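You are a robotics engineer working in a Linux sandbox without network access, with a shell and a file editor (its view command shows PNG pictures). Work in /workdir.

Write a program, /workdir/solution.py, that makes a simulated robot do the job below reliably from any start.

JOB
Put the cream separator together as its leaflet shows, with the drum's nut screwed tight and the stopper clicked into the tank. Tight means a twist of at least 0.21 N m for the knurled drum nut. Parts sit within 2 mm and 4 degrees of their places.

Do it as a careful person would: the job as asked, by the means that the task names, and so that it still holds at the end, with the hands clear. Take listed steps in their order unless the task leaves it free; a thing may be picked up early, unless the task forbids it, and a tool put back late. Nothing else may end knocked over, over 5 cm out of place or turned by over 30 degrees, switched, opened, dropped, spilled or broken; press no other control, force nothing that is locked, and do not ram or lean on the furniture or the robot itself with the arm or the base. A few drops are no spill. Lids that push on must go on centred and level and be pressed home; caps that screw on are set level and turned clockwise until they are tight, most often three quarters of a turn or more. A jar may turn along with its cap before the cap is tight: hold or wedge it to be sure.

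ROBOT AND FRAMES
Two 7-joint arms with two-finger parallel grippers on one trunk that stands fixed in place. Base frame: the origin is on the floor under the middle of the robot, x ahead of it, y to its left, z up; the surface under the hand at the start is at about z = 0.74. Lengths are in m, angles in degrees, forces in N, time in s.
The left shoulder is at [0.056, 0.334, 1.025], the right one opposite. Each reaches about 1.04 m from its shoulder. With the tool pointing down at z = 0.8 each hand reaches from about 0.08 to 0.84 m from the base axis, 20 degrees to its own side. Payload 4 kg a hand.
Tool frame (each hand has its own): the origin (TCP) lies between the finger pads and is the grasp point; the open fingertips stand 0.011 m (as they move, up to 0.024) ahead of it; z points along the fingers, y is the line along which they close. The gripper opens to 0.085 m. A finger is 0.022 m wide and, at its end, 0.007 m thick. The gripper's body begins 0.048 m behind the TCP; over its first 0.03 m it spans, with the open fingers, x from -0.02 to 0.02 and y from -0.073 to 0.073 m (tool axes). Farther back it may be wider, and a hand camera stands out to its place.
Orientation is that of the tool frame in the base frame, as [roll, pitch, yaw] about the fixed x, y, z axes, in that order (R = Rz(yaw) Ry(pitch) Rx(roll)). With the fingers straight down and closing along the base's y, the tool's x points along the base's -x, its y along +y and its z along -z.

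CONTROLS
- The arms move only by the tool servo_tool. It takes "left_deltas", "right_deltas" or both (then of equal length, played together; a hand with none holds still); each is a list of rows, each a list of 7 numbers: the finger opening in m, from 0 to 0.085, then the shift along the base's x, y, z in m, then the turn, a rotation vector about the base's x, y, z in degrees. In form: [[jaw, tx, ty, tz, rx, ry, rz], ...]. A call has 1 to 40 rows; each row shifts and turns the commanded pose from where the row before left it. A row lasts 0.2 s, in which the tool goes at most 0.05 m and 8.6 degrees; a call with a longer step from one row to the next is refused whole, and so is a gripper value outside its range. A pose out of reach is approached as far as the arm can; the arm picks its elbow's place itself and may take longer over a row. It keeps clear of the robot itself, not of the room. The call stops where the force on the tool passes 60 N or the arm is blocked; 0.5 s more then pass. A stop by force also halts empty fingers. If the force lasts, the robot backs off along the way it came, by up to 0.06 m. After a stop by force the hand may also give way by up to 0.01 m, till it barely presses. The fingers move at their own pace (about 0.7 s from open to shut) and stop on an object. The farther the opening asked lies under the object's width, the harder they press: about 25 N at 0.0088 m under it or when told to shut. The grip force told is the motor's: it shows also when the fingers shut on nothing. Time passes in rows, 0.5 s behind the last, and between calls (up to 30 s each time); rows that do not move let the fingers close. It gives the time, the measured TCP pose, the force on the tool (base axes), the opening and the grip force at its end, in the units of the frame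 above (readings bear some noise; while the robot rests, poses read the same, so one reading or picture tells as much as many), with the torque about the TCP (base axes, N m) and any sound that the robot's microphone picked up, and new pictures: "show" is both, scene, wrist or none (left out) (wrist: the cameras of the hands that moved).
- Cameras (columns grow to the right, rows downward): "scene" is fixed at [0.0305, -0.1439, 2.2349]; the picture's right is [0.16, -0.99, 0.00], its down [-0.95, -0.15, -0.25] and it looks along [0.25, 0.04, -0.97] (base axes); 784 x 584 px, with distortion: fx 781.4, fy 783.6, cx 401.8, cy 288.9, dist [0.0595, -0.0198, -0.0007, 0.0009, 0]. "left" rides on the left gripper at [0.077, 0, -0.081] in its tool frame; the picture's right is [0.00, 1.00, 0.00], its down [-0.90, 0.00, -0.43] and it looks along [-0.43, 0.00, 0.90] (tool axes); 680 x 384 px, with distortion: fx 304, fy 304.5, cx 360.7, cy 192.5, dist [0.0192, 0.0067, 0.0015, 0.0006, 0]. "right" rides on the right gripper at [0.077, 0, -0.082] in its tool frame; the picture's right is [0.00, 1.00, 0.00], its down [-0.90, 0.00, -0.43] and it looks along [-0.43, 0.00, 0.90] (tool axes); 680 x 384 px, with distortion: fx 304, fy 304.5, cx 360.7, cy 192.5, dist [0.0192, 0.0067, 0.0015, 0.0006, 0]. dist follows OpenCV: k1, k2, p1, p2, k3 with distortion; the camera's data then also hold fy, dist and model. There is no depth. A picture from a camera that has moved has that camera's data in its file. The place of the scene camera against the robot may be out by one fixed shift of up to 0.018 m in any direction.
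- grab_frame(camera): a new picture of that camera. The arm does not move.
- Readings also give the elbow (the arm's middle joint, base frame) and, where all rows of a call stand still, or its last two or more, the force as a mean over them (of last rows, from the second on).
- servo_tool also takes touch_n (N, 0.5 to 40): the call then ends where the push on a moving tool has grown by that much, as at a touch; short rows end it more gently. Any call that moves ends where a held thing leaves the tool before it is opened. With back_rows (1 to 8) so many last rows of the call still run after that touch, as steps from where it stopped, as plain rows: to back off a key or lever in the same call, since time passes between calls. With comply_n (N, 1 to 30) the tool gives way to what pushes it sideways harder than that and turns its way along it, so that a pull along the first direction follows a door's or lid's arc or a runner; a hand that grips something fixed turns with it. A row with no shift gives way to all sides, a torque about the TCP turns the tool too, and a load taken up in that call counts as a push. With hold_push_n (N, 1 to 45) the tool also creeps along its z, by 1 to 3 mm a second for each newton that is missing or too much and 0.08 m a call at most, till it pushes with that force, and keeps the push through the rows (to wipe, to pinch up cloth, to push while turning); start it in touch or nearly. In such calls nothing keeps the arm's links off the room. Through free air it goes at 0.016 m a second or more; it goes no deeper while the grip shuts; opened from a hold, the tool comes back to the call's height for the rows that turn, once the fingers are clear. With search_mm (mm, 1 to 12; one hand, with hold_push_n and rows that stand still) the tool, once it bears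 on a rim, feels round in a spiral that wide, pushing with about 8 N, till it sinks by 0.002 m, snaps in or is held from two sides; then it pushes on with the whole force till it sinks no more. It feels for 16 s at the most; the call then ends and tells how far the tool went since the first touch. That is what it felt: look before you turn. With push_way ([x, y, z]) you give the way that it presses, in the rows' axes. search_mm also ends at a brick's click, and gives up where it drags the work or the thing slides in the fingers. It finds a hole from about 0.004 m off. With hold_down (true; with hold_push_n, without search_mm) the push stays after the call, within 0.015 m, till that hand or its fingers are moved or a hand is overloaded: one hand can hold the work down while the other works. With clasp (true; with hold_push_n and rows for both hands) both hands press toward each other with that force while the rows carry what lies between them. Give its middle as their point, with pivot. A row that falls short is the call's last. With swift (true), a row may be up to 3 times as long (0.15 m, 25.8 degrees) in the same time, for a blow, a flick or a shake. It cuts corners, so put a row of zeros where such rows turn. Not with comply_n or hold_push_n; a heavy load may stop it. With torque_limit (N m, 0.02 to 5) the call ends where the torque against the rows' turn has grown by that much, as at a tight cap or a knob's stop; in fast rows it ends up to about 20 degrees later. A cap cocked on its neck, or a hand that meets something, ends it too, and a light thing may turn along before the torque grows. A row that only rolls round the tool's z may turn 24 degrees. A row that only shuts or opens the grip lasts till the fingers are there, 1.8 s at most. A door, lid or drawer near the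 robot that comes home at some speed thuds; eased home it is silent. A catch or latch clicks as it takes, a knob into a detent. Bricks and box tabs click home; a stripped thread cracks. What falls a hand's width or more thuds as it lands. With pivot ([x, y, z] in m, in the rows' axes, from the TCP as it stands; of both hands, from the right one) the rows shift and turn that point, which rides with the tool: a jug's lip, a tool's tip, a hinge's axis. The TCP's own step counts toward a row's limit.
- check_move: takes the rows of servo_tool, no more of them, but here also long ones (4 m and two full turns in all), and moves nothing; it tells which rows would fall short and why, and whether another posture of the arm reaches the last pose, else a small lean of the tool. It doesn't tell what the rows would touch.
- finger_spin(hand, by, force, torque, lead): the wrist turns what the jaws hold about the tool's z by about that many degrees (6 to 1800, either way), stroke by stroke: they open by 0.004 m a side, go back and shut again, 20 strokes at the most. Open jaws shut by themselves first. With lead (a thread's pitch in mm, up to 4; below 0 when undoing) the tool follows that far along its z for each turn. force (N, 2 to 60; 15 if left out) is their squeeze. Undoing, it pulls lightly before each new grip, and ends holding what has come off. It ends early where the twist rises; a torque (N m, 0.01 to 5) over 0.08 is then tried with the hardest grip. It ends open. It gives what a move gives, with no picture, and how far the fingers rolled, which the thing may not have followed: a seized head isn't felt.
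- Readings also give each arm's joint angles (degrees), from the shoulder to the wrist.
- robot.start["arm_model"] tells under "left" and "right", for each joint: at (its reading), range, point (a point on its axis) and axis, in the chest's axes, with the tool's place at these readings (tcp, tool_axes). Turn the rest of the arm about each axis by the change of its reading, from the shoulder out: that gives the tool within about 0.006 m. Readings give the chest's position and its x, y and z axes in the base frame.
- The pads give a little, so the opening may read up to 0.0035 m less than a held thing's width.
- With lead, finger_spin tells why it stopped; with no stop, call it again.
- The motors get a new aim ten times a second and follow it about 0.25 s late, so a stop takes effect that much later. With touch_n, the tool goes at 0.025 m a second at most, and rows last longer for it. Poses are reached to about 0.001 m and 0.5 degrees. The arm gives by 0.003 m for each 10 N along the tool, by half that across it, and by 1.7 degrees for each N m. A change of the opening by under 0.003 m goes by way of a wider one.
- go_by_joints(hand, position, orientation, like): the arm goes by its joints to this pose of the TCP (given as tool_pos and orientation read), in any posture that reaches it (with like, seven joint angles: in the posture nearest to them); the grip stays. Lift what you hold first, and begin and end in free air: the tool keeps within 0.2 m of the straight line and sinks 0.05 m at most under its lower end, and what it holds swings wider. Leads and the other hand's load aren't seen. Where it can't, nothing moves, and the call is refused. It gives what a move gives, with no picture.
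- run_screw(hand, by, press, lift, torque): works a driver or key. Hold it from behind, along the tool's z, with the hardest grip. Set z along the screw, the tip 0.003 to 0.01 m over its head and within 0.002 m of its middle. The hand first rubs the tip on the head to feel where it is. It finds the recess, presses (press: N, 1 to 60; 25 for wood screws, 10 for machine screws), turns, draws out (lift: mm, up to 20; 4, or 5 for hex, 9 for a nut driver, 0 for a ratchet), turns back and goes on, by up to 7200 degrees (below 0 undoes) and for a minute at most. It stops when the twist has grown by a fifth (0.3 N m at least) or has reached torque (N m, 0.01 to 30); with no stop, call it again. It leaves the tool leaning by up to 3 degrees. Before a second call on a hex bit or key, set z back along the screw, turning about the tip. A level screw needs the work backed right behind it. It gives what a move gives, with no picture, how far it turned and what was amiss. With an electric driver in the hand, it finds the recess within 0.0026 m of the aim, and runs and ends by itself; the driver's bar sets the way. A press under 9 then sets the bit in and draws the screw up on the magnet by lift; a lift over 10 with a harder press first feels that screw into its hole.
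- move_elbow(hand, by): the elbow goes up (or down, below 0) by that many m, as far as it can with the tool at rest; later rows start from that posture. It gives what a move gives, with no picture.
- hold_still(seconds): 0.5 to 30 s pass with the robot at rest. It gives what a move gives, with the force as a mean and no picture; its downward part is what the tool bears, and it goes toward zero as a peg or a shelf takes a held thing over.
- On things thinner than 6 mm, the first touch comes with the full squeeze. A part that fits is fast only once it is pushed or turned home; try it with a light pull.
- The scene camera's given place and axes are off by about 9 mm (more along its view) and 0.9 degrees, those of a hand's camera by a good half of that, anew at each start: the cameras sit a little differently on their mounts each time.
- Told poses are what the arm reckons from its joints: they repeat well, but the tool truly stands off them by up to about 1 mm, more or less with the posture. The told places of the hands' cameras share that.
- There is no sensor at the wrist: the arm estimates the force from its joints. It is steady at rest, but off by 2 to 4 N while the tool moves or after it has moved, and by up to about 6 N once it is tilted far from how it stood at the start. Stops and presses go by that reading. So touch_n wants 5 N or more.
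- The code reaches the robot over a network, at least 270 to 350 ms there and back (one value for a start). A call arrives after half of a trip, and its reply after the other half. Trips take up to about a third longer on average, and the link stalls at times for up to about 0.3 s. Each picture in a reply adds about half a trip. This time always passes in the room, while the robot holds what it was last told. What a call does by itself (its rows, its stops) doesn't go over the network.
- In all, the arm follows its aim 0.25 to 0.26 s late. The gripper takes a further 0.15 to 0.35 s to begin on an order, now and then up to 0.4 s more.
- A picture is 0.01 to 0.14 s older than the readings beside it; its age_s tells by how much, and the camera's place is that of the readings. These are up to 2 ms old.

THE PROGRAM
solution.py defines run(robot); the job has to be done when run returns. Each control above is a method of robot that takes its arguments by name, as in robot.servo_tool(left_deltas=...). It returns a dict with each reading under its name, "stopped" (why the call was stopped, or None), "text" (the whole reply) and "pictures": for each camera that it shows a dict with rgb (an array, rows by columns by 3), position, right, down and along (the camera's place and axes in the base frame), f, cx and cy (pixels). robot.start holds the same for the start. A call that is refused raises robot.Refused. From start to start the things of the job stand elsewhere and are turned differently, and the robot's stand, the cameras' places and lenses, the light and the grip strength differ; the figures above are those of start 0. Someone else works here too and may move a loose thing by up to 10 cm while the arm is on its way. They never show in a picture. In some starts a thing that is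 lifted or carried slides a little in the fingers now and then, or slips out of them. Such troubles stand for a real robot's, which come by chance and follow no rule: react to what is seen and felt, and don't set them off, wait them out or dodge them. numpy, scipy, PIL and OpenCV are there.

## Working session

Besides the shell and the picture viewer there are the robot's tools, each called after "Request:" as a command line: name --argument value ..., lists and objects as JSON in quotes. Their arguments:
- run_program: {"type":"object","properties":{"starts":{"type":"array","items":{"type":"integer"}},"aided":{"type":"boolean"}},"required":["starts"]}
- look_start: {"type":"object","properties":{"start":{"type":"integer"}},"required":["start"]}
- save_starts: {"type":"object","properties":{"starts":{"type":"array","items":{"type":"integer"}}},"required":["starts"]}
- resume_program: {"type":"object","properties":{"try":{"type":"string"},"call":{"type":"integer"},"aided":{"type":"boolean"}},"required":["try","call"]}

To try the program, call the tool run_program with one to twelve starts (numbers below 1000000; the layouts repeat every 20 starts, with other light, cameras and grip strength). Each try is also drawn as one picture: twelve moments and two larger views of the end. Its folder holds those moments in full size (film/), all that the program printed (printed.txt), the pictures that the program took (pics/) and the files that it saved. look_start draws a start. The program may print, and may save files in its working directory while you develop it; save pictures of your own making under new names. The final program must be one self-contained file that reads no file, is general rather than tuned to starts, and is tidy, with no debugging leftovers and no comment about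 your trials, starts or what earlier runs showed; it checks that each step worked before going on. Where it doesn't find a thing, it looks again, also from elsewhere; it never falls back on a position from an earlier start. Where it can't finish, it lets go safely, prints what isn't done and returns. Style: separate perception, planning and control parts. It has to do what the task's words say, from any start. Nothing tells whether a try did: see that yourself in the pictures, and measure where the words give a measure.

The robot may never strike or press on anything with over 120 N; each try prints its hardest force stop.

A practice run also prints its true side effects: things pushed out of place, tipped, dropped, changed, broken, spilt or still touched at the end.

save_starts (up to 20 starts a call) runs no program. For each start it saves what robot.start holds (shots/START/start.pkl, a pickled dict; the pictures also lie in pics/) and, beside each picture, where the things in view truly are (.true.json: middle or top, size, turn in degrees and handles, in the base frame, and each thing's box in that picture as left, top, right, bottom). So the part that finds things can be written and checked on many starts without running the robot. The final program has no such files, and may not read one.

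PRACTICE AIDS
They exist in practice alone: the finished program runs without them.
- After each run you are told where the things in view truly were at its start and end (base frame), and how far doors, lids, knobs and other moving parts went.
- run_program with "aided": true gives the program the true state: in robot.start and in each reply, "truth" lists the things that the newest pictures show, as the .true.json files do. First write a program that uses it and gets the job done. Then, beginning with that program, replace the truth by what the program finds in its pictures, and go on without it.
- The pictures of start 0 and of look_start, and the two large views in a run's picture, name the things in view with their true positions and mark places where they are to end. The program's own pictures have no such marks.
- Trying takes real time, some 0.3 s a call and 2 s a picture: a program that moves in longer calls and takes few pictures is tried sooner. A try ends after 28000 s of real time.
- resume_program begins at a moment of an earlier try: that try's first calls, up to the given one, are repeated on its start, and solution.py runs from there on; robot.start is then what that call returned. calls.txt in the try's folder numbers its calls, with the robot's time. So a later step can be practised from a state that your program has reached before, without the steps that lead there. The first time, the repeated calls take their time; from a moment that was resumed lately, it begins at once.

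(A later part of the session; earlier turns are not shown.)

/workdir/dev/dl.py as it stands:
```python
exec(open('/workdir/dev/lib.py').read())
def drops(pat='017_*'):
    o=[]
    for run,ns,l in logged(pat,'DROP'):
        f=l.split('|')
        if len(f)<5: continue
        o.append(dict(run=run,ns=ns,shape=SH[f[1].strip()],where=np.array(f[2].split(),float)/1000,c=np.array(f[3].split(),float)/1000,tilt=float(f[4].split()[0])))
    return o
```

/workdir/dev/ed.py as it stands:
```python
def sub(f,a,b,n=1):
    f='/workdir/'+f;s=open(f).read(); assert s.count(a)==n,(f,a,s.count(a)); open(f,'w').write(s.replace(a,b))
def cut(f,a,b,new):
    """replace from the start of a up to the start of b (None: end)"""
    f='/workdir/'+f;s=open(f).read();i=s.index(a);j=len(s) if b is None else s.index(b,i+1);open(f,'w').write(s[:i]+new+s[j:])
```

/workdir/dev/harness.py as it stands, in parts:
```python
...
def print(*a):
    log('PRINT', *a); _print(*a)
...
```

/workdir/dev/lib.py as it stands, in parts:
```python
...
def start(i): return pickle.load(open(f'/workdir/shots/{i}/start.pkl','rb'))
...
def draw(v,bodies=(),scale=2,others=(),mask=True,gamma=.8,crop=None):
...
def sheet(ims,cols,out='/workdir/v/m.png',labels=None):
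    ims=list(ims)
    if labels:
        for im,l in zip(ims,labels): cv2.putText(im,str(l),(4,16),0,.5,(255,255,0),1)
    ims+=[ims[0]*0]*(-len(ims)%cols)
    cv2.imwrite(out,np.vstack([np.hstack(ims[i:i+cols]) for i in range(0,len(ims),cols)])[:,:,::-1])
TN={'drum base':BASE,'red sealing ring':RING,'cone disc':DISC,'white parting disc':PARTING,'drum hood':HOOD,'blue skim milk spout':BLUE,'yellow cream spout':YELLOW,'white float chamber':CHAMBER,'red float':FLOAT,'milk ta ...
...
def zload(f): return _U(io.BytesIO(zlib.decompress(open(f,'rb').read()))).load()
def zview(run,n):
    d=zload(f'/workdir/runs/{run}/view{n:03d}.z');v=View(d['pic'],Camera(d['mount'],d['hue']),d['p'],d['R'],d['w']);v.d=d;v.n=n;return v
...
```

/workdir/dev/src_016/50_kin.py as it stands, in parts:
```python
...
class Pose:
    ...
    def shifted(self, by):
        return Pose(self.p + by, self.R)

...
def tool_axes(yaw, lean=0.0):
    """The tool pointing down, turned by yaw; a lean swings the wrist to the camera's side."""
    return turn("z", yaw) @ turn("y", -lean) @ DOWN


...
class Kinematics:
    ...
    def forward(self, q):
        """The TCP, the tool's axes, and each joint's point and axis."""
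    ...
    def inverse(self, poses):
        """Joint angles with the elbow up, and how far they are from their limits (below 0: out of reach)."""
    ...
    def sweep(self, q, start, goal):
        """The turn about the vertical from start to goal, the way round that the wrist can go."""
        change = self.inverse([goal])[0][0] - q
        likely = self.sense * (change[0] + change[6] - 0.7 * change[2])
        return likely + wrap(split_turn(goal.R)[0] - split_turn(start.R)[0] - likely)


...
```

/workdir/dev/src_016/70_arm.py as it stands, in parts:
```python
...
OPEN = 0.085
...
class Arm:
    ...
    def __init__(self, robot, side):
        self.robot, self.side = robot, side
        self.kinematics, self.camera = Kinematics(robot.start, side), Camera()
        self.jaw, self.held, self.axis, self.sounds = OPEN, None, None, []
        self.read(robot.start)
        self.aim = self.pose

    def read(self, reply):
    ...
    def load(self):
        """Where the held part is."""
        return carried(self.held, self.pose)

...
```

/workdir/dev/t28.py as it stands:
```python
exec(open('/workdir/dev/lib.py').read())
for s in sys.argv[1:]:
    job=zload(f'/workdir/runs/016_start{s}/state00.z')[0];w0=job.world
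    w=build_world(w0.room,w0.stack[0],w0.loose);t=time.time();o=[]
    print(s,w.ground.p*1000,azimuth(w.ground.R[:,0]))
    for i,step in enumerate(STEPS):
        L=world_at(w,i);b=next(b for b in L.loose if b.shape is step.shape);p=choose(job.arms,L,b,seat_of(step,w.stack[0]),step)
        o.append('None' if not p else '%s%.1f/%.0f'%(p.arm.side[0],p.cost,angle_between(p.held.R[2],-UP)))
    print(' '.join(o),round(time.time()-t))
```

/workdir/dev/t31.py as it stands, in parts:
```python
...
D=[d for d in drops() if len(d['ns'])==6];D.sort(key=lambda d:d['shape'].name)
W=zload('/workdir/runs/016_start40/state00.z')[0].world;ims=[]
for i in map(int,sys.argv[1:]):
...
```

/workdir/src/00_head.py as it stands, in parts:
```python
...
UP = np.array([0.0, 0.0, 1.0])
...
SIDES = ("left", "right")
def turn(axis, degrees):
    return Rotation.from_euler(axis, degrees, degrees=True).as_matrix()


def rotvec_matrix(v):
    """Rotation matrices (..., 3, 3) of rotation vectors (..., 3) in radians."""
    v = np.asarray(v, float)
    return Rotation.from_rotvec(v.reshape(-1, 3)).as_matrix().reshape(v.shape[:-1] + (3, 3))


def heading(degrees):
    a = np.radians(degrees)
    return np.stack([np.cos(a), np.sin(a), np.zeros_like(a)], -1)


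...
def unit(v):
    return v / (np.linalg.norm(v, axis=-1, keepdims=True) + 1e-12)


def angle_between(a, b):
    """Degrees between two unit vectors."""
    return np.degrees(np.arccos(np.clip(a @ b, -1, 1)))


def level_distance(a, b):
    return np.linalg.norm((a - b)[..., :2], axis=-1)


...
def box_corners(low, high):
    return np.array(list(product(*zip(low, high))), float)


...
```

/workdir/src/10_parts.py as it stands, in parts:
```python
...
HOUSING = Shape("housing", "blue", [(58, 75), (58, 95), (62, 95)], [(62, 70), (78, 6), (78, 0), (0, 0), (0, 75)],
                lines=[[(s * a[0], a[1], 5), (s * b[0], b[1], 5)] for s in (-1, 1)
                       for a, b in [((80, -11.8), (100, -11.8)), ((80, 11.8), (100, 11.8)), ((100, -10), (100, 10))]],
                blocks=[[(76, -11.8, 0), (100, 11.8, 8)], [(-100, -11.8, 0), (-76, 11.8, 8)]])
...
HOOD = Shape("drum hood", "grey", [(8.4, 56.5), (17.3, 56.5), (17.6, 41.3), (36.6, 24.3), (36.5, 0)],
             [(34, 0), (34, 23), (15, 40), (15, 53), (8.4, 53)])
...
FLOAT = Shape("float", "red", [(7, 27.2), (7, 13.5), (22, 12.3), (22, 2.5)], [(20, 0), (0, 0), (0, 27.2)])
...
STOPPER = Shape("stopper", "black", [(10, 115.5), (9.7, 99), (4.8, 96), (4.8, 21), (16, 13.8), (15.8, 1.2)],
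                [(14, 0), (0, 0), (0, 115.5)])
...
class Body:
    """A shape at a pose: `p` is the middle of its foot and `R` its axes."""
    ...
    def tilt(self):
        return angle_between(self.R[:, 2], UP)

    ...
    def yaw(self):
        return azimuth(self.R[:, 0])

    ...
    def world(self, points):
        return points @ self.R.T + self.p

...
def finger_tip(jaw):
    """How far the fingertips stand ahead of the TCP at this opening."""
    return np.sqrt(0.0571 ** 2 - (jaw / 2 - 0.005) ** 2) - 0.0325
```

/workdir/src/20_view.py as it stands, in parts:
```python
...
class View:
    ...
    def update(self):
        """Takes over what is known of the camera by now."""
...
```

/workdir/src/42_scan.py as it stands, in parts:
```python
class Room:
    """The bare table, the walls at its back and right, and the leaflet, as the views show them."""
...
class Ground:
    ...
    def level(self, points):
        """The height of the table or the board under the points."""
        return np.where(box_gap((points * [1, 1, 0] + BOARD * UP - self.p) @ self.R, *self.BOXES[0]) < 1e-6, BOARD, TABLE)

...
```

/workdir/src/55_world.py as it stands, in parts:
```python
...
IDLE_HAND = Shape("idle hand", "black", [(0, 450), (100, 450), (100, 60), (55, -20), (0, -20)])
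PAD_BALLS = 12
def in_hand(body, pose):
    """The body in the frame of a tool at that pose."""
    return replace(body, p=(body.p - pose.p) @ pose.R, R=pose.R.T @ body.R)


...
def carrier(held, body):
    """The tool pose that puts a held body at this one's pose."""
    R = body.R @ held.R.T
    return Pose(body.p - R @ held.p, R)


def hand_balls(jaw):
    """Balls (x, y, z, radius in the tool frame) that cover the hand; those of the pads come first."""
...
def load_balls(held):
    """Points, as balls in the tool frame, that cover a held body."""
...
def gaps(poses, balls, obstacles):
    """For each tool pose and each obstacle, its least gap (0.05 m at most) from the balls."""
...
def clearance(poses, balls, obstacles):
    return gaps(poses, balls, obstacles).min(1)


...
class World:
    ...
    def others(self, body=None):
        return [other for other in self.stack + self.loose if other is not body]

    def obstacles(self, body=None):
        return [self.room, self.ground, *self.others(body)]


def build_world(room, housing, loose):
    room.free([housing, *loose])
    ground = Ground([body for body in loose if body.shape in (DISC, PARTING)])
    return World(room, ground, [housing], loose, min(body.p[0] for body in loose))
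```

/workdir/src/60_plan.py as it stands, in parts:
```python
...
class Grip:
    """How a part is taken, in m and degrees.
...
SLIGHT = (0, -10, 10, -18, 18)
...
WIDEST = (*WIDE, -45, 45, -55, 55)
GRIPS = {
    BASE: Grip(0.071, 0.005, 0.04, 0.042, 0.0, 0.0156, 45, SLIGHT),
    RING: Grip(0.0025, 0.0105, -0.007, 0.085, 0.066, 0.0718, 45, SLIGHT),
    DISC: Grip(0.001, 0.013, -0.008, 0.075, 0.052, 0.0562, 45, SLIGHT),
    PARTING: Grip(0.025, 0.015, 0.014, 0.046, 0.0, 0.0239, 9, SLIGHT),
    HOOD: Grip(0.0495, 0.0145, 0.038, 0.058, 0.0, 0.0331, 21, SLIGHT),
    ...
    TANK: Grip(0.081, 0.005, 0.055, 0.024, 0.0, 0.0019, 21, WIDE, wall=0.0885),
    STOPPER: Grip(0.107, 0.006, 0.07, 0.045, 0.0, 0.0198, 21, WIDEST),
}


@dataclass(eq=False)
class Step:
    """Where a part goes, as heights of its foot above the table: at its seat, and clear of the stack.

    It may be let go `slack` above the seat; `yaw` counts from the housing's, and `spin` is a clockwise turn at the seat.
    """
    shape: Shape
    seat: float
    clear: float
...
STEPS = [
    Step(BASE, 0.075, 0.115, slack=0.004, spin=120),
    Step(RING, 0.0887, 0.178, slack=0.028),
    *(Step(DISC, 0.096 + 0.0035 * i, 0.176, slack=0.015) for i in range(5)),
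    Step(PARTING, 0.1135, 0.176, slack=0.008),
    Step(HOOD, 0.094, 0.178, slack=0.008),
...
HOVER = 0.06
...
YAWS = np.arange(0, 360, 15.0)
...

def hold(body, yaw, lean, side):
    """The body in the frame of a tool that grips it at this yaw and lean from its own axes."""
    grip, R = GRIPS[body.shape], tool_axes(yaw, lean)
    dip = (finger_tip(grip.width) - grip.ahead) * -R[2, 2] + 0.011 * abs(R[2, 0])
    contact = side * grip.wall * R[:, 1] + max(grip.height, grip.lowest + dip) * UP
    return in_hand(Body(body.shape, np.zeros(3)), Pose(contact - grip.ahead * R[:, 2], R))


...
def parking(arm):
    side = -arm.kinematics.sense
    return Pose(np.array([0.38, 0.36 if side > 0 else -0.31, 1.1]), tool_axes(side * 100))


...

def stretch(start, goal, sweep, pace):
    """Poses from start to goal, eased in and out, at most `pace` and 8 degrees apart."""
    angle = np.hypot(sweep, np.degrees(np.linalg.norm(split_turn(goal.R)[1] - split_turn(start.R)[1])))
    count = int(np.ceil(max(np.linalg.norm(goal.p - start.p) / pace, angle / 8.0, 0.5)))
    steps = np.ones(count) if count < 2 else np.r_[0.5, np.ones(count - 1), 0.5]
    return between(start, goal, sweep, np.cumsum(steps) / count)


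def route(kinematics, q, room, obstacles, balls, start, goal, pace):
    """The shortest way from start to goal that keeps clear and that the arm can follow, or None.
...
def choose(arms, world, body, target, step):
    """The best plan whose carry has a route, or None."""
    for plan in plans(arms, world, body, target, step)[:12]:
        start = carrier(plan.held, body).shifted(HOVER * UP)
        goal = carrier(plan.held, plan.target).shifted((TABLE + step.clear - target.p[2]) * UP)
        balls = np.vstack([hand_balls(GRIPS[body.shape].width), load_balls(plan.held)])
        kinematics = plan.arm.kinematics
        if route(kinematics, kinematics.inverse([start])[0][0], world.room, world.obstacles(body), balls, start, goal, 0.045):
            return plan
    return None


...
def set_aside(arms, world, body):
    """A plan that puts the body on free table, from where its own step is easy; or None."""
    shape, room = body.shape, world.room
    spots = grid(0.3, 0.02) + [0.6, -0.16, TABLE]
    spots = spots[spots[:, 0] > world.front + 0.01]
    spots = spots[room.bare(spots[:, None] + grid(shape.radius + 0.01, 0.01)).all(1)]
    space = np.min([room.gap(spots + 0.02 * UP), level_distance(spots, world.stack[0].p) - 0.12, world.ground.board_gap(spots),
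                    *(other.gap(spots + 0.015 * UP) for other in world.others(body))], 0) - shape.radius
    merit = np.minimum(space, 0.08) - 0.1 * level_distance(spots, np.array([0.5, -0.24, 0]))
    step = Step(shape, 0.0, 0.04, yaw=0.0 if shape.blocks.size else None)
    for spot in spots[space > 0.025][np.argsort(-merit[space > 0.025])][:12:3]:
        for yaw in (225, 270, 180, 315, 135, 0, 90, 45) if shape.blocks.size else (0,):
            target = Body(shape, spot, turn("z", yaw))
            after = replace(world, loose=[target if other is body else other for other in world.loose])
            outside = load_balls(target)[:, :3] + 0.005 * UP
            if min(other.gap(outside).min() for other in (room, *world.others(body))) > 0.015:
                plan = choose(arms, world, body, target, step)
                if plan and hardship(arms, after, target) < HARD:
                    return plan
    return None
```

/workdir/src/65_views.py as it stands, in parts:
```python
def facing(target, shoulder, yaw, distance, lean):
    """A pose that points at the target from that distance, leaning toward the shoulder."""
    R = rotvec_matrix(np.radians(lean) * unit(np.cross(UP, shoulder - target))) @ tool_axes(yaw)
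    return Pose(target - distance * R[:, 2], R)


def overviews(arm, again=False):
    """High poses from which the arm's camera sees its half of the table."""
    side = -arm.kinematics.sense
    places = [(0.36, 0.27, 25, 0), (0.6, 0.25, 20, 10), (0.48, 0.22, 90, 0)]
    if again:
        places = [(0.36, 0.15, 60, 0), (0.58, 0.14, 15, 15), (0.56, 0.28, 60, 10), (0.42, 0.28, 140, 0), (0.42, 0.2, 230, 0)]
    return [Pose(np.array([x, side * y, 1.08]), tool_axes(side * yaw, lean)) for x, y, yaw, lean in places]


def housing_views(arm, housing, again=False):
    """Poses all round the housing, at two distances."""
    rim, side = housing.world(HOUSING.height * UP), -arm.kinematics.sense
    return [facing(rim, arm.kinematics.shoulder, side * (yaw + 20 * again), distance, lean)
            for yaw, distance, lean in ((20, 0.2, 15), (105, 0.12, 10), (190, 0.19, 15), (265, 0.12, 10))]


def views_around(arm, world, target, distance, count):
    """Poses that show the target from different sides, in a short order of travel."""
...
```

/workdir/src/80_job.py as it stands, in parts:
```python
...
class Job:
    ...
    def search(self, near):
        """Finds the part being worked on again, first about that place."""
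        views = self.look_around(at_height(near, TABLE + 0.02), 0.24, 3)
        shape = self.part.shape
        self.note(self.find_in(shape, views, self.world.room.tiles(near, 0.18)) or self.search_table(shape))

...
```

```bash
cd /workdir; for s in 40 43 18 41; do awk '/STEP 9 /,/STEP 10 /' runs/016_start$s/log.txt | cut -c1-330 | tail -n +7; done
```

```text
161   454 lower True from [ 0.1 -0.1 28.7] to [-0.1  0.   9.3] q3 25
162   459     servo_tool left {'hold_push_n': 4} [484.4 -41.3 925.8] w30.0 
163   492     finger_spin left {'by': 360} [483.7 -40.3 924. ] w44.7  fingers rolled: 360.0 strokes: 3
165   526     finger_spin left {'by': 360} [483.7 -40.3 923.2] w44.7  fingers rolled: 360.0 strokes: 3
167   561     finger_spin left {'by': 360} [483.7 -39.6 921.2] w44.7  fingers rolled: 360.0 strokes: 3
169   594     finger_spin left {'by': 360} [483.3 -39.2 920.5] w44.7  fingers rolled: 360.0 strokes: 3
171   628     finger_spin left {'by': 360} [483.6 -39.3 918.6] w44.3  fingers rolled: 360.0 strokes: 3
173   656     finger_spin left {'by': 360} [483.1 -39.9 919.2] w44.1 the twist at the wrist rose to the torque asked for fingers rolled: 192.0 strokes: 3
174   658 jaw 50 w50.0 [483.2 -39.9 919.1] f [ 0.   0.6 -0.8]
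175   660 find_set_down v52 drum nut [484.  -40.6 891.6] tilt0.4 yaw-15.2 m0.73 err[-0.  -0.5  1.1] ttilt0 d[-0.5  0.6  0.6] ok
175   660 === STEP 10 blue spout cpu51
149   397 lower True from [-0.3 -0.  30. ] to [ 0.1 -0.5  8.6] q3 23
150   402     servo_tool left {'hold_push_n': 4} [635.6  11.5 924.1] w28.7 
151   434     finger_spin left {'by': 360} [635.2  11.  923.9] w43.5  fingers rolled: 360.0 strokes: 3
153   467     finger_spin left {'by': 360} [634.9  10.7 921.8] w43.5  fingers rolled: 360.0 strokes: 3
155   501     finger_spin left {'by': 360} [635.5  10.  920.8] w43.5  fingers rolled: 360.0 strokes: 3
157   534     finger_spin left {'by': 360} [635.   10.3 919.4] w43.5  fingers rolled: 360.0 strokes: 3
159   567     finger_spin left {'by': 360} [635.4   9.6 917.8] w43.5  fingers rolled: 360.0 strokes: 3
161   605     finger_spin left {'by': 360} [635.2   9.7 918. ] w43.2 the twist at the wrist rose to the torque asked for fingers rolled: 217.0 strokes: 4
162   606 jaw 50 w50.5 [635.2   9.7 917.9] f [ 0.7 -1.4 -1.8]
163   608 find_set_down v49 drum nut [634.8  10.8 891.2] tilt0.7 yaw59.9 m0.78 err[0.8 0.9 0.7] ttilt0 d[ 0.3 -1.   0.2] ok
163   608 === STEP 10 blue spout cpu52
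353  1042 lower True from [ 0.9  0.  28.9] to [ 0.8  0.5 10.2] q3 34
354  1047     servo_tool left {'hold_push_n': 4} [484.2 -39.7 925.6] w29.5 
355  1079     finger_spin left {'by': 360} [483.9 -39.2 924.9] w44.3  fingers rolled: 360.0 strokes: 3
357  1112     finger_spin left {'by': 360} [483.8 -38.9 922.2] w43.9  fingers rolled: 360.0 strokes: 3
359  1146     finger_spin left {'by': 360} [483.3 -38.3 920.8] w43.9  fingers rolled: 360.0 strokes: 3
361  1180     finger_spin left {'by': 360} [484.2 -38.2 919.4] w43.9  fingers rolled: 360.0 strokes: 3
363  1213     finger_spin left {'by': 360} [484.7 -37.2 917.8] w43.9  fingers rolled: 360.0 strokes: 3
365  1242     finger_spin left {'by': 360} [485.3 -39.3 917.6] w43.9 it turns too hard, or the strokes slip, at about 0.25 N m fingers rolled: 190.0 strokes: 3
367  1266     finger_spin left {'by': 360} [483.7 -38.  918.9] w43.9 the twist at the wrist rose to the torque asked for fingers rolled: 2.0 strokes: 2
368  1267 jaw 50 w50.0 [483.7 -38.1 918.9] f [ 0.4  1.7 -0.2]
369  1269 find_set_down v107 drum nut [483.7 -39.2 891.9] tilt0.2 yaw14.8 m0.79 err[-0.3  0.8  1.4] ttilt0 d[0.3 0.5 0.9] ok
369  1269 === STEP 10 blue spout cpu69
178   488 lower True from [-0.8 -1.  29.3] to [0.7 0.6 9.1] q3 14
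179   493     servo_tool left {'hold_push_n': 4} [633.9   9.8 924.1] w29.2 
180   525     finger_spin left {'by': 360} [634.6  10.7 923.3] w43.9  fingers rolled: 360.0 strokes: 3
182   558     finger_spin left {'by': 360} [635.    9.4 921.1] w43.9  fingers rolled: 360.0 strokes: 3
184   592     finger_spin left {'by': 360} [635.3   9.9 920.9] w43.9  fingers rolled: 360.0 strokes: 3
186   625     finger_spin left {'by': 360} [634.4   8.2 919.8] w43.9  fingers rolled: 360.0 strokes: 3
188   659     finger_spin left {'by': 360} [634.5   9.3 917. ] w43.9  fingers rolled: 360.0 strokes: 3
190   698     finger_spin left {'by': 360} [634.8   9.3 918.2] w43.2 the twist at the wrist rose to the torque asked for fingers rolled: 211.0 strokes: 4
191   699 jaw 50 w49.9 [634.8   9.3 918.2] f [ 2.2  0.2 -0.1]
192   701 find_set_down v50 drum nut [633.9  10.  891.8] tilt0.1 yaw59.9 m0.76 err[-0.1 -0.1  1.3] ttilt0 d[0.4 0.2 0.8] ok
192   701 === STEP 10 blue spout cpu50
2:- Leaflet order: drum base on square spindle; ring; 5 cone discs; white parting disc; hood; nut; blue spout; yellow spout; chamber; float; tank; stopper (clicks on pin in tank).
3-- FROM ABOVE panel: blue spout toward front-left, yellow toward front-right of housing's front lug.
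4-- Wall right next to the table's right edge (y~-0.55): right elbow hits it if it drifts outward (joint 7 near +175 in DOWN orientation).
5-- runs/004_start0/*.pkl: close pics of all parts (dict pic,p,R)
6-- dev/mont.py out.png files... (env C cols,S scale,G gamma,ROT)
7-- go_by_joints(like=my IK with q3=0) gives exactly that posture; servo keeps posture (min norm). Use tool yaw so q7 mid-range (right: yaw -90 from DOWN, left +90). dev/kin.py = FK/IK.
8-- small servo steps stick-slip ~1mm; commanded pose persists between calls. grab_frame returns only pictures (no readings).
--
--
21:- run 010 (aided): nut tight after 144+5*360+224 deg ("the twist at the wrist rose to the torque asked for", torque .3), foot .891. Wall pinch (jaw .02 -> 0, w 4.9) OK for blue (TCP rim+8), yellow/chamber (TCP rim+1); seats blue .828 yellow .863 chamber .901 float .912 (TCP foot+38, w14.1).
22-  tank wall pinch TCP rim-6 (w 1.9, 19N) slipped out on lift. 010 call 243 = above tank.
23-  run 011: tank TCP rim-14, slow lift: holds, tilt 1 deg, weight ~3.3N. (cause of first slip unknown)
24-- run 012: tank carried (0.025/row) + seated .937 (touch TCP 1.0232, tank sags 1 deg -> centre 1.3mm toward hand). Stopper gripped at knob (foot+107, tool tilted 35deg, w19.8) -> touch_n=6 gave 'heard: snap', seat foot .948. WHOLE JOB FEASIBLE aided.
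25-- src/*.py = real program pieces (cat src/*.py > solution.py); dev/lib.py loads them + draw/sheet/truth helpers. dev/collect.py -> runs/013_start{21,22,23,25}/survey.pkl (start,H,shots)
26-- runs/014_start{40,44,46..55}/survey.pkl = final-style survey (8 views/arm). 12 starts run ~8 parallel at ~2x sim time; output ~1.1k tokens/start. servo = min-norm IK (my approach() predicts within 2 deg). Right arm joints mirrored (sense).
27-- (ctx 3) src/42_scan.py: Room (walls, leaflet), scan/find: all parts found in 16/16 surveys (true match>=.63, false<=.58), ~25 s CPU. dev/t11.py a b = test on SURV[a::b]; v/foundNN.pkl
--
30:- run 016 causes: disc fingertips meet the disc below 3-7 mm above seat (slack too tight -> spiral made things worse); route margin went negative when start is near wall -> chamber knocked spouts off; nut top glares white; float/ring 'far' fit wrong mode. Slips seen at/just after lift (base, blue, tank, nut) all landed upright. dev/lg.sh RUN a b = log excerpt; dev/sv.py RUN n.. = views; lib: zview,zload,true_of
31-- PLAN (ctx 4): basics (glare, per-obstacle route margins, slack, find_held penalty, board/peg fixtures) -> drop-collecting dev run -> general 6-DoF search for fallen parts -> tilted/lying grasps -> (handover for inverted if common) -> final stack inspection -> unaided tries. 8 starts in parallel: ~2x sim time.
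```

```bash
cd /workdir; grep -B4 -E "setback" runs/017_start*/log.txt | cut -c10-200 | head -48; grep -h find_set_down runs/016*/log.txt | grep -v BAD | python3 -c "
import sys,re,collections,numpy as np
D=collections.defaultdict(list)
for l in sys.stdin:
    m=re.search(r'v([\d,]+) (.*?) \[.*tilt([\d.]+) yaw.* d\[(.*?)\]',l)
    if ',' not in m[1]: D[m[2]].append([*map(float,m[4].split()),float(m[3])])
for k,v in D.items(): v=np.array(v);print(k,len(v),'xy max %.1f z %.1f..%.1f tilt max %.1f'%(np.hypot(v[:,0],v[:,1]).max(),v[:,2].min(),v[:,2].max(),v[:,3].max()))"
```

```text
start60/log.txt- 75   243 refind v40 cone disc [314.2 337.4 764.6] tilt0.0 yaw-0.0 m0.69 err[0.2 0.4 0.6] ttilt0 d[-0.2  0.3  0.1]
start60/log.txt- 82   253 jaw 52 w56.7 [309.4 335.6 778.1] f [0.  1.2 1.7]
start60/log.txt- 85   258 jaw 75 w74.8 [355.4 234.5 862.4] f [1.1 0.7 1.4]
start60/log.txt- 87   262     go_by_joints right {} [354.  234.3 912.5] w74.8 
start60/log.txt: 87   262 setback there is no clear way for the hand

start61/log.txt-101   303     go_by_joints left {} [604.1  30.2 999.3] w85.2 
start61/log.txt-104   314 DROP v48,49,50,51,52,53 | cone disc | 622.0 20.0 910.0 | 538.0 104.0 752.0 | 157 0.73 0.775
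start61/log.txt-104   314 choose drum hood left cost0.4 lean0 yaw120>105 to[633.8   9.9 834. ]
start61/log.txt-105   317 refind v54 None d
start61/log.txt:105   317 setback not there

start62/log.txt- 18    68 find cone disc 18v [360.   79.7 764.5]m0.86 [361.9 270.  764.5]m0.86 [361.  174.9 764.5]m0.84 [452.1 269.1 764.5]m0.82 [451.3 174.1 764.5]m0.80
start62/log.txt- 18    68 ground [461.  174.  749.5] -0.5
start62/log.txt- 18    68 choose drum base right cost0.8 lean0 yaw-75>-75 to[533.9 -89.6 815. ]
start62/log.txt- 19   101 refind v19 None d
start62/log.txt: 19   101 setback not there

start64/log.txt- 70   238 refind v40 cone disc [310.  352.9 764.6] tilt0.0 yaw-0.0 m0.61 err[-1.  -0.1  0.6] ttilt0 d[ 0.6 -0.2  0.1]
start64/log.txt- 74   246 jaw 52 w57.2 [306.2 352.2 778.7] f [-0.9 -1.8 -1.3]
start64/log.txt- 77   252 jaw 75 w75.2 [379.5 186.6 877.1] f [-0.7  0.2 -0.3]
start64/log.txt- 80   258     go_by_joints right {} [346.8 229.2 998.8] w85.3 
start64/log.txt: 80   258 setback there is no clear way for the hand

start64/log.txt-123   363 jaw 0 w4.8 [ 314.3 -182.1  790.1] f [-1.5  0.4 -0.3]
start64/log.txt-125   368     servo_tool left {} [ 368.9 -156.7  942.3] w20.0  heard: thud
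start64/log.txt-126   369 jaw 20 w20.0 [ 369.4 -156.4  942.4] f [-1.2  0.  -0.5]
start64/log.txt-129   378     go_by_joints left {} [ 396.5 -157.5  999.5] w85.3 
start64/log.txt:129   378 setback there is no clear way for the hand

start64/log.txt-132   388 refind v58 float chamber [ 325.7 -448.6  740.1] tilt0.0 yaw-0.0 m0.73 err[-0.3  0.4  0.6] ttilt0 d[0.8 1.  0.1]
start64/log.txt-138   397 jaw 0 w5.2 [ 334.8 -389.1  783.6] f [0.9 0.8 0.5]
start64/log.txt-141   404 jaw 20 w20.0 [471.8   4.8 967.3] f [0.1 0.8 1.3]
start64/log.txt-146   418     go_by_joints left {} [ 438.8 -102.6  998.7] w85.3 
start64/log.txt:146   418 setback there is no clear way for the hand

start65/log.txt-126   362 refind v61 blue spout [ 414.8 -172.5  740.4] tilt0.0 yaw-112.5 m0.79 err[-1.4  0.6  0.4] ttilt0 yerr-0.5 d[-1.5  0.2  0.4]
start65/log.txt-129   368 jaw 0 w4.0 [ 470.8 -149.2  790.9] f [-0.5 -0.8  1.3]
start65/log.txt-132   373 jaw 20 w20.1 [ 470.9 -149.2  929.8] f [ 1.1 -1.4  0.7]
start65/log.txt-135   380     go_by_joints left {} [ 403.9 -155.4  999.1] w85.1 
start65/log.txt:135   380 setback there is no clear way for the hand
drum base 7 xy max 0.8 z 1.0..2.3 tilt max 0.4
sealing ring 7 xy max 1.1 z 1.2..3.0 tilt max 1.9
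cone disc 28 xy max 1.9 z 0.6..2.5 tilt max 1.5
parting disc 5 xy max 0.7 z 1.6..2.3 tilt max 1.7
drum hood 5 xy max 0.6 z 1.2..2.5 tilt max 0.9
drum nut 5 xy max 1.0 z 0.2..0.9 tilt max 0.7
blue spout 5 xy max 1.1 z -0.3..1.0 tilt max 0.5
yellow spout 6 xy max 1.1 z -0.3..1.0 tilt max 0.6
float chamber 4 xy max 0.6 z -1.2..0.4 tilt max 1.6
float 3 xy max 1.9 z -0.4..1.2 tilt max 1.4
milk tank 2 xy max 0.5 z -0.1..0.4 tilt max 0.1
stopper 2 xy max 1.0 z -1.5..-1.4 tilt max 0.3
```

```bash
cd /workdir; export OMP_NUM_THREADS=1 OPENBLAS_NUM_THREADS=1; head -22 runs/017_start62/log.txt | cut -c1-150 | grep -E "base|refind"; cat > /tmp/t.py <<'E'
exec(open('/workdir/dev/dl.py').read())
ims=[]
for run,n in (('017_start62',19),('017_start61',54)):
    v=zview(run,n);ims.append(draw(v,[v.d['part']],1))
    print([(t['name'],t['centre'],t['tilt']) for t in v.d['truth'] if TN.get(t['name']) is v.d['part'].shape], v.d['part'].p)
sheet(ims,2)
E
python /tmp/t.py
```

```text
 18    68 find drum base 18v [ 696.9 -118.   740. ]m0.74
 18    68 choose drum base right cost0.8 lean0 yaw-75>-75 to[533.9 -89.6 815. ]
 19   101 refind v19 None d
[('drum base', [0.759, -0.141, 0.784], 0)] [ 0.7 -0.1  0.7]
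[('drum hood', [0.648, 0.231, 0.777], 0)] [0.6 0.3 0.7]
```

View /workdir/v/m.png

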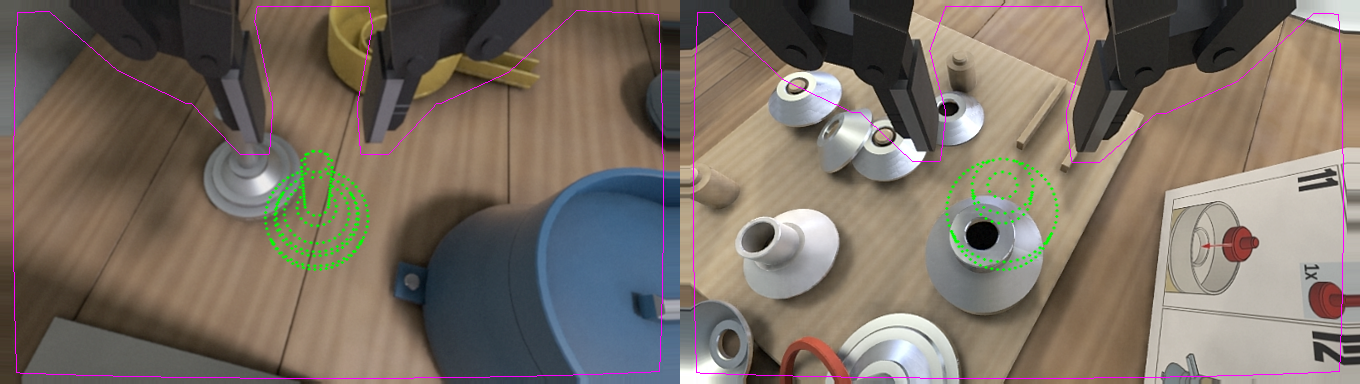

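```bash
cd /workdir; export OMP_NUM_THREADS=1 OPENBLAS_NUM_THREADS=1; cat > /tmp/t.py <<'E'
exec(open('/workdir/dev/dl.py').read())
job=zload('/workdir/runs/016_start40/state00.z')[0]
for s,n,p in ((60,40,[354,234.3,912.5]),(64,40,[346.8,229.2,998.8]),(64,57,[396.5,-157.5,999.5]),(64,58,[438.8,-102.6,998.7]),(65,61,[403.9,-155.4,999.1])):
    run=f'017_start{s}';p=np.array(p)/1000
    for k in range(n-8,n+8):
        v=zview(run,k)
        if np.linalg.norm(v.tool_p-p)<.003: break
    else: print(s,'no view at',p);v=zview(run,n);continue
    room=Room.__new__(Room);room.__dict__.update(pickle.load(open(f'/workdir/v/room{s}.pkl','rb')))
    W=build_world(room,v.d['stack'][0],zview(run,20).d['loose']);W.loose=v.d['loose']
    arm=job.arms[SIDES.index(v.d['side'])];start=Pose(v.tool_p,v.tool_R);q=arm.kinematics.inverse([start])[0][0];arm.q=q
    target=start.p+.24*start.R[:,2]
    other=job.arms[1-SIDES.index(v.d['side'])]
    O=W.obstacles()+[Body(IDLE_HAND,parking(other).p)]
    print(s,k,v.d['side'],q,target*1000)
    for g in views_around(arm,W,target,.24,3):
        qq=arm.kinematics.inverse([g])[0][0]
        print('  ',g.p*1000,qq,'sweep %.0f'%arm.kinematics.sweep(q,start,g),gaps([g],hand_balls(OPEN),O).min()*1000,bool(route(arm.kinematics,q,room,O,hand_balls(OPEN),start,g,.045)))
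E
python /tmp/t.py
```

```text
60 no view at [0.4 0.2 0.9]
64 41 right [ 70.7  43.9  20.   51.3 -14.5  82.  110.1] [356.  247.6 759.2]
   [346.5 228.9 998.3] [ 70.9  43.5  20.   52.  -14.3  81.4 109.8] sweep -0 0.6561024563581513 True
   [346.5 228.9 998.3] [ 70.9  43.5  20.   52.  -14.3  81.4  34.8] sweep -75 -43.52096901264073 False
   [346.5 228.9 998.3] [ 70.9  43.5  20.   52.  -14.3  81.4 -40.2] sweep -150 -21.640877649844445 False
64 57 left [55.1 37.5  0.  61.7 -0.  75.9 95. ] [ 409.2 -173.5  760.1]
   [ 397.2 -156.3  999.2] [55.1 37.3  0.  62.2 -0.  75.5 94.9] sweep 0 -8.756034877746455 True
   [ 397.2 -156.3  999.2] [55.1 37.3  0.  62.2 -0.  75.5 19.9] sweep 75 -27.563324703122838 False
   [ 397.2 -156.3  999.2] [ 55.1  37.3   0.   62.2  -0.   75.5 -55.1] sweep 150 16.81276386361995 True
64 59 left [ 48.8  35.3   0.   66.    0.2  74.2 116. ] [ 452.1 -117.3  759.3]
   [ 438.3 -101.6  998.3] [ 48.6  34.7   0.   67.1  -0.   73.2 116.4] sweep -0 50.0 True
   [ 438.3 -101.6  998.3] [48.6 34.7  0.  67.1 -0.  73.2 41.4] sweep 75 31.821373365754802 True
   [ 438.3 -101.6  998.3] [ 48.6  34.7   0.   67.1  -0.   73.3 -33.6] sweep 150 50.0 True
65 62 left [ 54.5  37.6   0.   61.8  -0.2  75.5 -54.3] [ 415.5 -173.4  759.8]
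   [ 403.4 -156.3  998.9] [54.6 37.8  0.  61.3 -0.  75.9 20.4] sweep -75 -27.320298875976242 False
   [ 403.4 -156.3  998.9] [ 54.6  37.8   0.   61.3  -0.   75.9 -54.6] sweep 0 17.109805102447126 True
   [ 403.4 -156.3  998.9] [  54.6   37.8    0.    61.3   -0.    75.9 -129.6] sweep 75 17.109805102447126 True
```

```bash
cd /workdir; export OMP_NUM_THREADS=1 OPENBLAS_NUM_THREADS=1; rm -rf dev/src_017; cp -r src dev/src_017
cat > /tmp/e.py <<'E'
exec(open('/workdir/dev/ed.py').read())
f='src/60_plan.py'
sub(f,'''    STOPPER: Grip(0.107, 0.006, 0.07, 0.045, 0.0, 0.0198, 21, WIDEST),
}
''','''    STOPPER: Grip(0.107, 0.006, 0.07, 0.045, 0.0, 0.0198, 21, WIDEST),
}
ACROSS = {
    FLOAT: Grip(0.007, 0.012, -0.02, 0.066, 0.036, 0.0435, 30, SLIGHT),
    HOOD: Grip(0.016, 0.008, -0.02, 0.085, 0.0, 0.0725, 21, SLIGHT),
}


def grip_for(body):
    """A part that lies on its head is taken across its body."""
    return ACROSS[body.shape] if body.shape in ACROSS and body.tilt > 125 else GRIPS[body.shape]
''')
cut(f,'def hold(body','def stretch(','''def hold(shape, grip, lean, side, yaw):
    """The part in the frame of a tool that grips it at this lean, side and yaw of its own axes."""
    R = tool_axes(yaw, lean)
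    dip = (finger_tip(grip.width) - grip.ahead) * -R[2, 2] + 0.011 * abs(R[2, 0])
    contact = side * grip.wall * R[:, 1] + max(grip.height, grip.lowest + dip) * UP
    return in_hand(Body(shape, np.zeros(3)), Pose(contact - grip.ahead * R[:, 2], R))


def off_the_ground(held, grip, body, ground):
    """The hold with the tool raised until the fingertips just brush what the body lies on."""
    pose, half = carrier(held, body), grip.width / 2 + 0.007
    tips = pose.p + box_corners((-0.011, -half, finger_tip(grip.width)), (0.011, half, finger_tip(grip.width))) @ pose.R.T
    return in_hand(body, pose.shifted(max(0, (ground.level(tips) - tips[:, 2]).max() - 0.0008) * UP))


def grips_well(held, grip, body):
    """The fingers must close nearly level and have the body on their pads; the rest of the hand must miss it."""
    x, _, z = held.world(grip.height * UP)
    axes, balls = carrier(held, body).R, hand_balls(grip.opening)[PAD_BALLS:]
    on_pads = abs(x) < 0.008 and z < finger_tip(grip.width) - 0.001
    off_channel = not body.shape.blocks.size or held.R[:, 0] @ unit(held.p * [0, 1, 0]) > -0.75
    from_above = abs(axes[2, 1]) < 0.2 and axes[2, 2] < -0.3
    return on_pads and off_channel and from_above and (held.gap(balls[:, :3]) - balls[:, 3]).min() > -0.004


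def tipped(target, lean, yaw):
    """The target, tipped by as much of the lean as the hand can't take up over the table; let go, it falls upright."""
    R = rotvec_matrix(np.radians(lean - np.clip(lean, -60, 45)) * target.R @ heading(yaw + 90)) @ target.R
    return replace(target, R=R, p=target.p + (target.p[2] - replace(target, R=R).bottom) * UP)


@dataclass
class Plan:
    """The arm and grip that move a part, the part's pose in the hand, and where and by which step it goes."""
    arm: object
    grip: Grip
    held: Body
    target: Body
    step: Step
    cost: float

    @property
    def over(self):
        """The part's pose over its target, clear of what is there."""
        return replace(self.target, p=self.target.p + (self.step.clear - self.step.seat) * UP)


def parking(side):
    return Pose(np.array([0.38, 0.36 if side > 0 else -0.31, 1.1]), tool_axes(side * 100))


def parked(arm):
    return np.linalg.norm(arm.aim.p - parking(arm.sign).p) < 0.01


def strain(arm, room, poses, balls, bodies):
    """What each pose costs (inf where it can't be taken), and the wrist's roll in it."""
    q, margin = arm.kinematics.inverse(poses)
    margin = np.minimum(margin, q[:, 3] - 10)
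    gap = clearance(poses, balls, [room, Body(IDLE_HAND, parking(-arm.sign).p), *bodies])
    gap = np.minimum(gap, room.gap(arm.kinematics.forward(q)[2][:, 3]) - 0.06)
    cost = 4 * np.maximum(0, 1 - gap / 0.025) ** 2 + 3 * np.maximum(0, 1 - margin / 32) ** 2
    return np.where((gap > 0.001) & (margin > 5), cost, np.inf), q[:, 6]


def station_costs(arm, world, grip, stations, place, bodies):
    """The cost of each column of tool poses; the pads may come close to what is under or against the part at its place."""
    balls = hand_balls(grip.opening)
    pads = np.vstack([balls[:PAD_BALLS], hand_balls(grip.width)[:PAD_BALLS]])
    under = [body for body in bodies if level_distance(body.p, place.middle) < 0.02]
    beside = [body for body in bodies if body not in under]
    against = [body for body in beside if body.gap(place.world(place.shape.skin)).min() < 0.004]
    costs, rolls = [], []
    for poses in stations:
        cost, roll = strain(arm, world.room, poses, balls, [body for body in beside if body not in against])
        free = clearance(poses, balls[PAD_BALLS:], [world.ground, *against]) > 0.002
        free &= clearance(poses, pads, [world.ground, *against]) > -0.0015
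        free &= clearance(poses, balls[PAD_BALLS:], [world.ground, *under]) > -0.004
        costs.append(np.where(free, cost, np.inf))
        rolls.append(roll)
    return np.where(np.ptp(rolls, axis=0) < 180, np.max(costs, 0), np.inf), rolls[0]


def plans(arms, world, body, target, step):
    """The ways to take the body and put it at the target, the best first."""
    shape, grip, righting = body.shape, grip_for(body), body.tilt > 20 and step not in STEPS
    leans = (0,) if step.screwed else range(-135, 136, 15) if righting else grip.leans
    holds = {key: hold(shape, grip, *key) for key in product(leans, (-1, 1) if grip.wall else (1,), YAWS)}
    ends = {key: tipped(target, key[0], key[2]) if righting else target for key in holds}
    takes = {key: off_the_ground(held, grip, body, world.ground) for key, held in holds.items()}
    takes = {key: held for key, held in takes.items() if grips_well(held, grip, body)
             and ends[key].tilt < 0.85 * np.degrees(np.arctan2(2 * shape.radius, shape.height))}
    if not takes:
        return []
    alike = 2 if step.yaw is None else 3
    puts = [key for key in holds if key[:alike] in {taken[:alike] for taken in takes}]
    lifts = [[carrier(held, body).shifted(z * UP) for held in takes.values()] for z in (0, HOVER / 2, HOVER)]
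    heights = [(0.6 * step.slack, 0), (step.clear - step.seat, 0), *((0.6 * step.slack, s * step.spin) for s in (0.5, 1) if step.spin)]
    drops = [[carrier(holds[key], replace(ends[key], R=turn("z", -spin) @ ends[key].R)).shifted(z * UP) for key in puts]
             for z, spin in heights]
    found = []
    for arm in arms:
        take, take_roll = station_costs(arm, world, grip, lifts, body, world.others(body))
        put, put_roll = station_costs(arm, world, grip, drops, target, world.others(body))
        for (key, held), pose, cost, roll in zip(takes.items(), lifts[0], take, take_roll):
            costs = np.where([other[:alike] == key[:alike] for other in puts], put + np.abs(put_roll - roll) / 200, np.inf)
            best = puts[costs.argmin()]
            cost += costs.min() + abs(roll - arm.q[6]) / 400 + 0.7 * parked(arm)
            cost += (abs(key[0]) + ends[key].tilt + angle_between(pose.R[:, 2], -UP)) / 50
            if np.isfinite(cost):
                found.append(Plan(arm, grip, held, replace(ends[best], R=ends[best].R @ turn("z", best[2] - key[2])), step, cost))
    return sorted(found, key=lambda plan: plan.cost)


''')
cut(f,'''        start = carrier(plan.held, body).shifted(HOVER * UP)''','''        kinematics = plan''','''        start, goal = carrier(plan.held, body).shifted(HOVER * UP), carrier(plan.held, plan.over)
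        balls = np.vstack([hand_balls(plan.grip.width), load_balls(plan.held)])
''')
sub(f,'Step(shape, 0.0, 0.04, yaw=','Step(shape, 0.0, 0.04, slack=0.012, yaw=')
f='src/65_views.py'
sub(f,'''    side = -arm.kinematics.sense
''','')
sub(f,'[x, side * y, 1.08]), tool_axes(side * yaw, lean)','[x, arm.sign * y, 1.08]), tool_axes(arm.sign * yaw, lean)')
sub(f,'''    rim, side = housing.world(HOUSING.height * UP), -arm.kinematics.sense
    return [facing(rim, arm.kinematics.shoulder, side * (yaw''','''    rim = housing.world(HOUSING.height * UP)
    return [facing(rim, arm.kinematics.shoulder, arm.sign * (yaw''')
f='src/70_arm.py'
sub(f,'self.robot, self.side = robot, side','self.robot, self.side, self.sign = robot, side, 1 if side == "left" else -1')
sub(f,'self.jaw, self.held, self.axis, self.sounds = OPEN, None, None, []','self.jaw, self.grip, self.held, self.axis, self.sounds = OPEN, None, None, None, []')
E
python /tmp/e.py
sed -i 's/    w=build_world(w0.room,w0.stack\[0\],w0.loose);t=time.time();o=\[\]/&\n    for a,k in zip(job.arms,(1,-1)): a.sign=k/' dev/t28.py
(python dev/t28.py 16 18 > /tmp/a.txt 2>&1 &  python dev/t28.py 40 42 > /tmp/b.txt 2>&1; wait); cat /tmp/a.txt /tmp/b.txt
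```

```text
16 [479.8 294.2 749.5] 6.5
r0.7/0 l0.8/0 r0.8/0 l1.6/10 l1.5/10 l0.7/0 l0.8/0 l0.7/0 l0.7/0 r1.0/0 r1.5/0 r0.9/0 r1.4/0 r0.7/0 r0.8/0 r1.5/15 11
18 [412.9 230.2 749.5] 0.0
r0.7/0 l0.8/0 r0.8/0 r1.6/18 r1.2/10 l1.2/0 l1.0/0 r0.7/0 l0.7/0 r0.7/0 r1.7/0 r1.1/0 r1.3/0 l0.7/0 r0.8/0 r1.4/15 15
40 [415.2 240.9 749.5] 0.0
r0.8/0 l0.8/0 r1.3/10 r0.8/0 r1.6/18 l1.2/0 l1.1/0 r0.7/0 l0.7/0 r0.8/0 l1.8/0 r1.1/0 r0.8/0 l0.7/0 r0.7/0 r1.4/15 12
42 [461.  174.2 749.5] -0.5
r0.8/0 l0.8/0 r1.5/18 l0.7/0 l0.8/0 r0.7/0 r0.8/0 r0.7/0 l0.8/0 r0.7/0 r1.8/0 r0.8/0 r0.7/0 l0.9/0 r0.7/0 l4.6/35 10
```

```bash
cd /workdir; for s in 16 17 18 19 40 41 42 43; do echo == $s; grep -E "aim_lugs|(find_held|find_set_down).*(blue|yellow)" runs/016_start$s/log.txt | sed -E 's/\[[^]]*\] tilt/ tilt/; s/err\[[^]]*\]//; s/ref\[.*//' | cut -c10-140; done
```

```text
== 16
 aim_lugs housing  tilt0.0 yaw0.1 m0.69 
== 17
 aim_lugs housing  tilt0.0 yaw0.1 m0.76 
== 18
 aim_lugs housing  tilt0.0 yaw-0.2 m0.66 
 find_held v113 blue spout  tilt0.3 yaw135.8 m0.69  ttilt0 yerr1.8 dhand[-0.2  0.   0. ] w4.3 
 find_set_down v114 blue spout  tilt0.3 yaw134.7 m0.70  ttilt0 yerr1.7 d[ 0.1 -1.1  0.9] ok
 find_held v116 yellow spout  tilt0.3 yaw-135.3 m0.70  ttilt0 yerr-0.3 dhand[-0.1 -0.3 -0.4] w4.0 
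 find_set_down v117 yellow spout  tilt0.3 yaw-134.5 m0.76  ttilt0 yerr-0.5 d[-0.3 -0.1  0.6] ok
== 19
 aim_lugs housing  tilt0.0 yaw-0.1 m0.74 
 find_held v60 blue spout  tilt3.1 yaw134.4 m0.72  ttilt3 yerr-2.6 dhand[-2.9 -0.4 -1.3] w4.6 
 find_held v61 blue spout  tilt0.3 yaw136.4 m0.74  ttilt1 yerr-1.6 dhand[-0.1  0.1  0. ] w4.6 
 find_held v62 blue spout  tilt3.2 yaw137.5 m0.76  ttilt3 yerr0.5 dhand[-1.5  0.5  1.3] w3.8 
 find_held v63 blue spout  tilt0.3 yaw134.9 m0.74  ttilt0 yerr0.9 dhand[-0.  -0.1  0.2] w3.8 
 find_set_down v64 blue spout  tilt0.2 yaw134.5 m0.78  ttilt0 yerr0.5 d[-0.2 -0.5  1. ] ok
 find_held v66 yellow spout  tilt0.5 yaw-134.7 m0.64  ttilt1 yerr-0.7 dhand[ 0.3 -0.2 -0. ] w4.9 
 find_set_down v67 yellow spout  tilt0.6 yaw-134.5 m0.79  ttilt0 yerr-0.5 d[-0.5 -0.2  1. ] ok
== 40
 aim_lugs housing  tilt0.0 yaw-0.2 m0.68 
 find_held v54 blue spout  tilt0.3 yaw136.1 m0.72  ttilt0 yerr2.1 dhand[0.5 0.4 1. ] w4.4 
 find_set_down v55 blue spout  tilt0.5 yaw134.1 m0.67  ttilt0 yerr2.1 d[ 0.5 -0.3 -0.3] ok
 find_held v57 yellow spout  tilt0.2 yaw-135.1 m0.67  ttilt0 yerr-1.1 dhand[ 0.2 -0.3 -0.3] w4.0 
 find_set_down v58 yellow spout  tilt0.3 yaw-135.3 m0.75  ttilt0 yerr-0.3 d[0.6 0.5 0.4] ok
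== 41
 aim_lugs housing  tilt0.0 yaw-0.1 m0.75 
 find_held v52 blue spout  tilt0.3 yaw136.1 m0.69  ttilt0 yerr1.1 dhand[ 0.5 -0.1 -0.4] w3.9 
 find_set_down v53 blue spout  tilt0.2 yaw135.5 m0.75  ttilt0 yerr1.5 d[-0.3  0.4  0.6] ok
 find_held v55 yellow spout  tilt1.3 yaw-135.2 m0.73  ttilt1 yerr-1.2 dhand[ 0.5 -0.4 -1.6] w5.3 
 find_set_down v56 yellow spout  tilt0.3 yaw-134.4 m0.83  ttilt0 yerr-0.4 d[-0.2  0.2  0.4] ok
 find_held v58 yellow spout  tilt0.6 yaw-136.0 m0.71  ttilt0 yerr-1.0 dhand[-0.1  0.7 -0.2] w3.7 
 find_set_down v59 yellow spout  tilt0.5 yaw-134.6 m0.78  ttilt0 yerr-0.6 d[-0.9  0.6  0.5] ok
== 42
 aim_lugs housing  tilt0.0 yaw-0.1 m0.76 
== 43
 aim_lugs housing  tilt0.0 yaw-0.1 m0.69 
 find_held v51 blue spout  tilt0.1 yaw134.4 m0.73  ttilt0 yerr-0.6 dhand[-0.2  0.3  0.3] w4.3 
 find_set_down v52 blue spout  tilt0.3 yaw134.8 m0.80  ttilt0 yerr-0.2 d[0.5 0.1 0.1] ok
 find_held v54 yellow spout  tilt0.1 yaw-134.4 m0.71  ttilt0 yerr0.6 dhand[-0.1  0.9  0.6] w4.3 
 find_set_down v55 yellow spout  tilt0.3 yaw-135.0 m0.77  ttilt0 yerr0.0 d[ 1.   0.2 -0.3] ok
```

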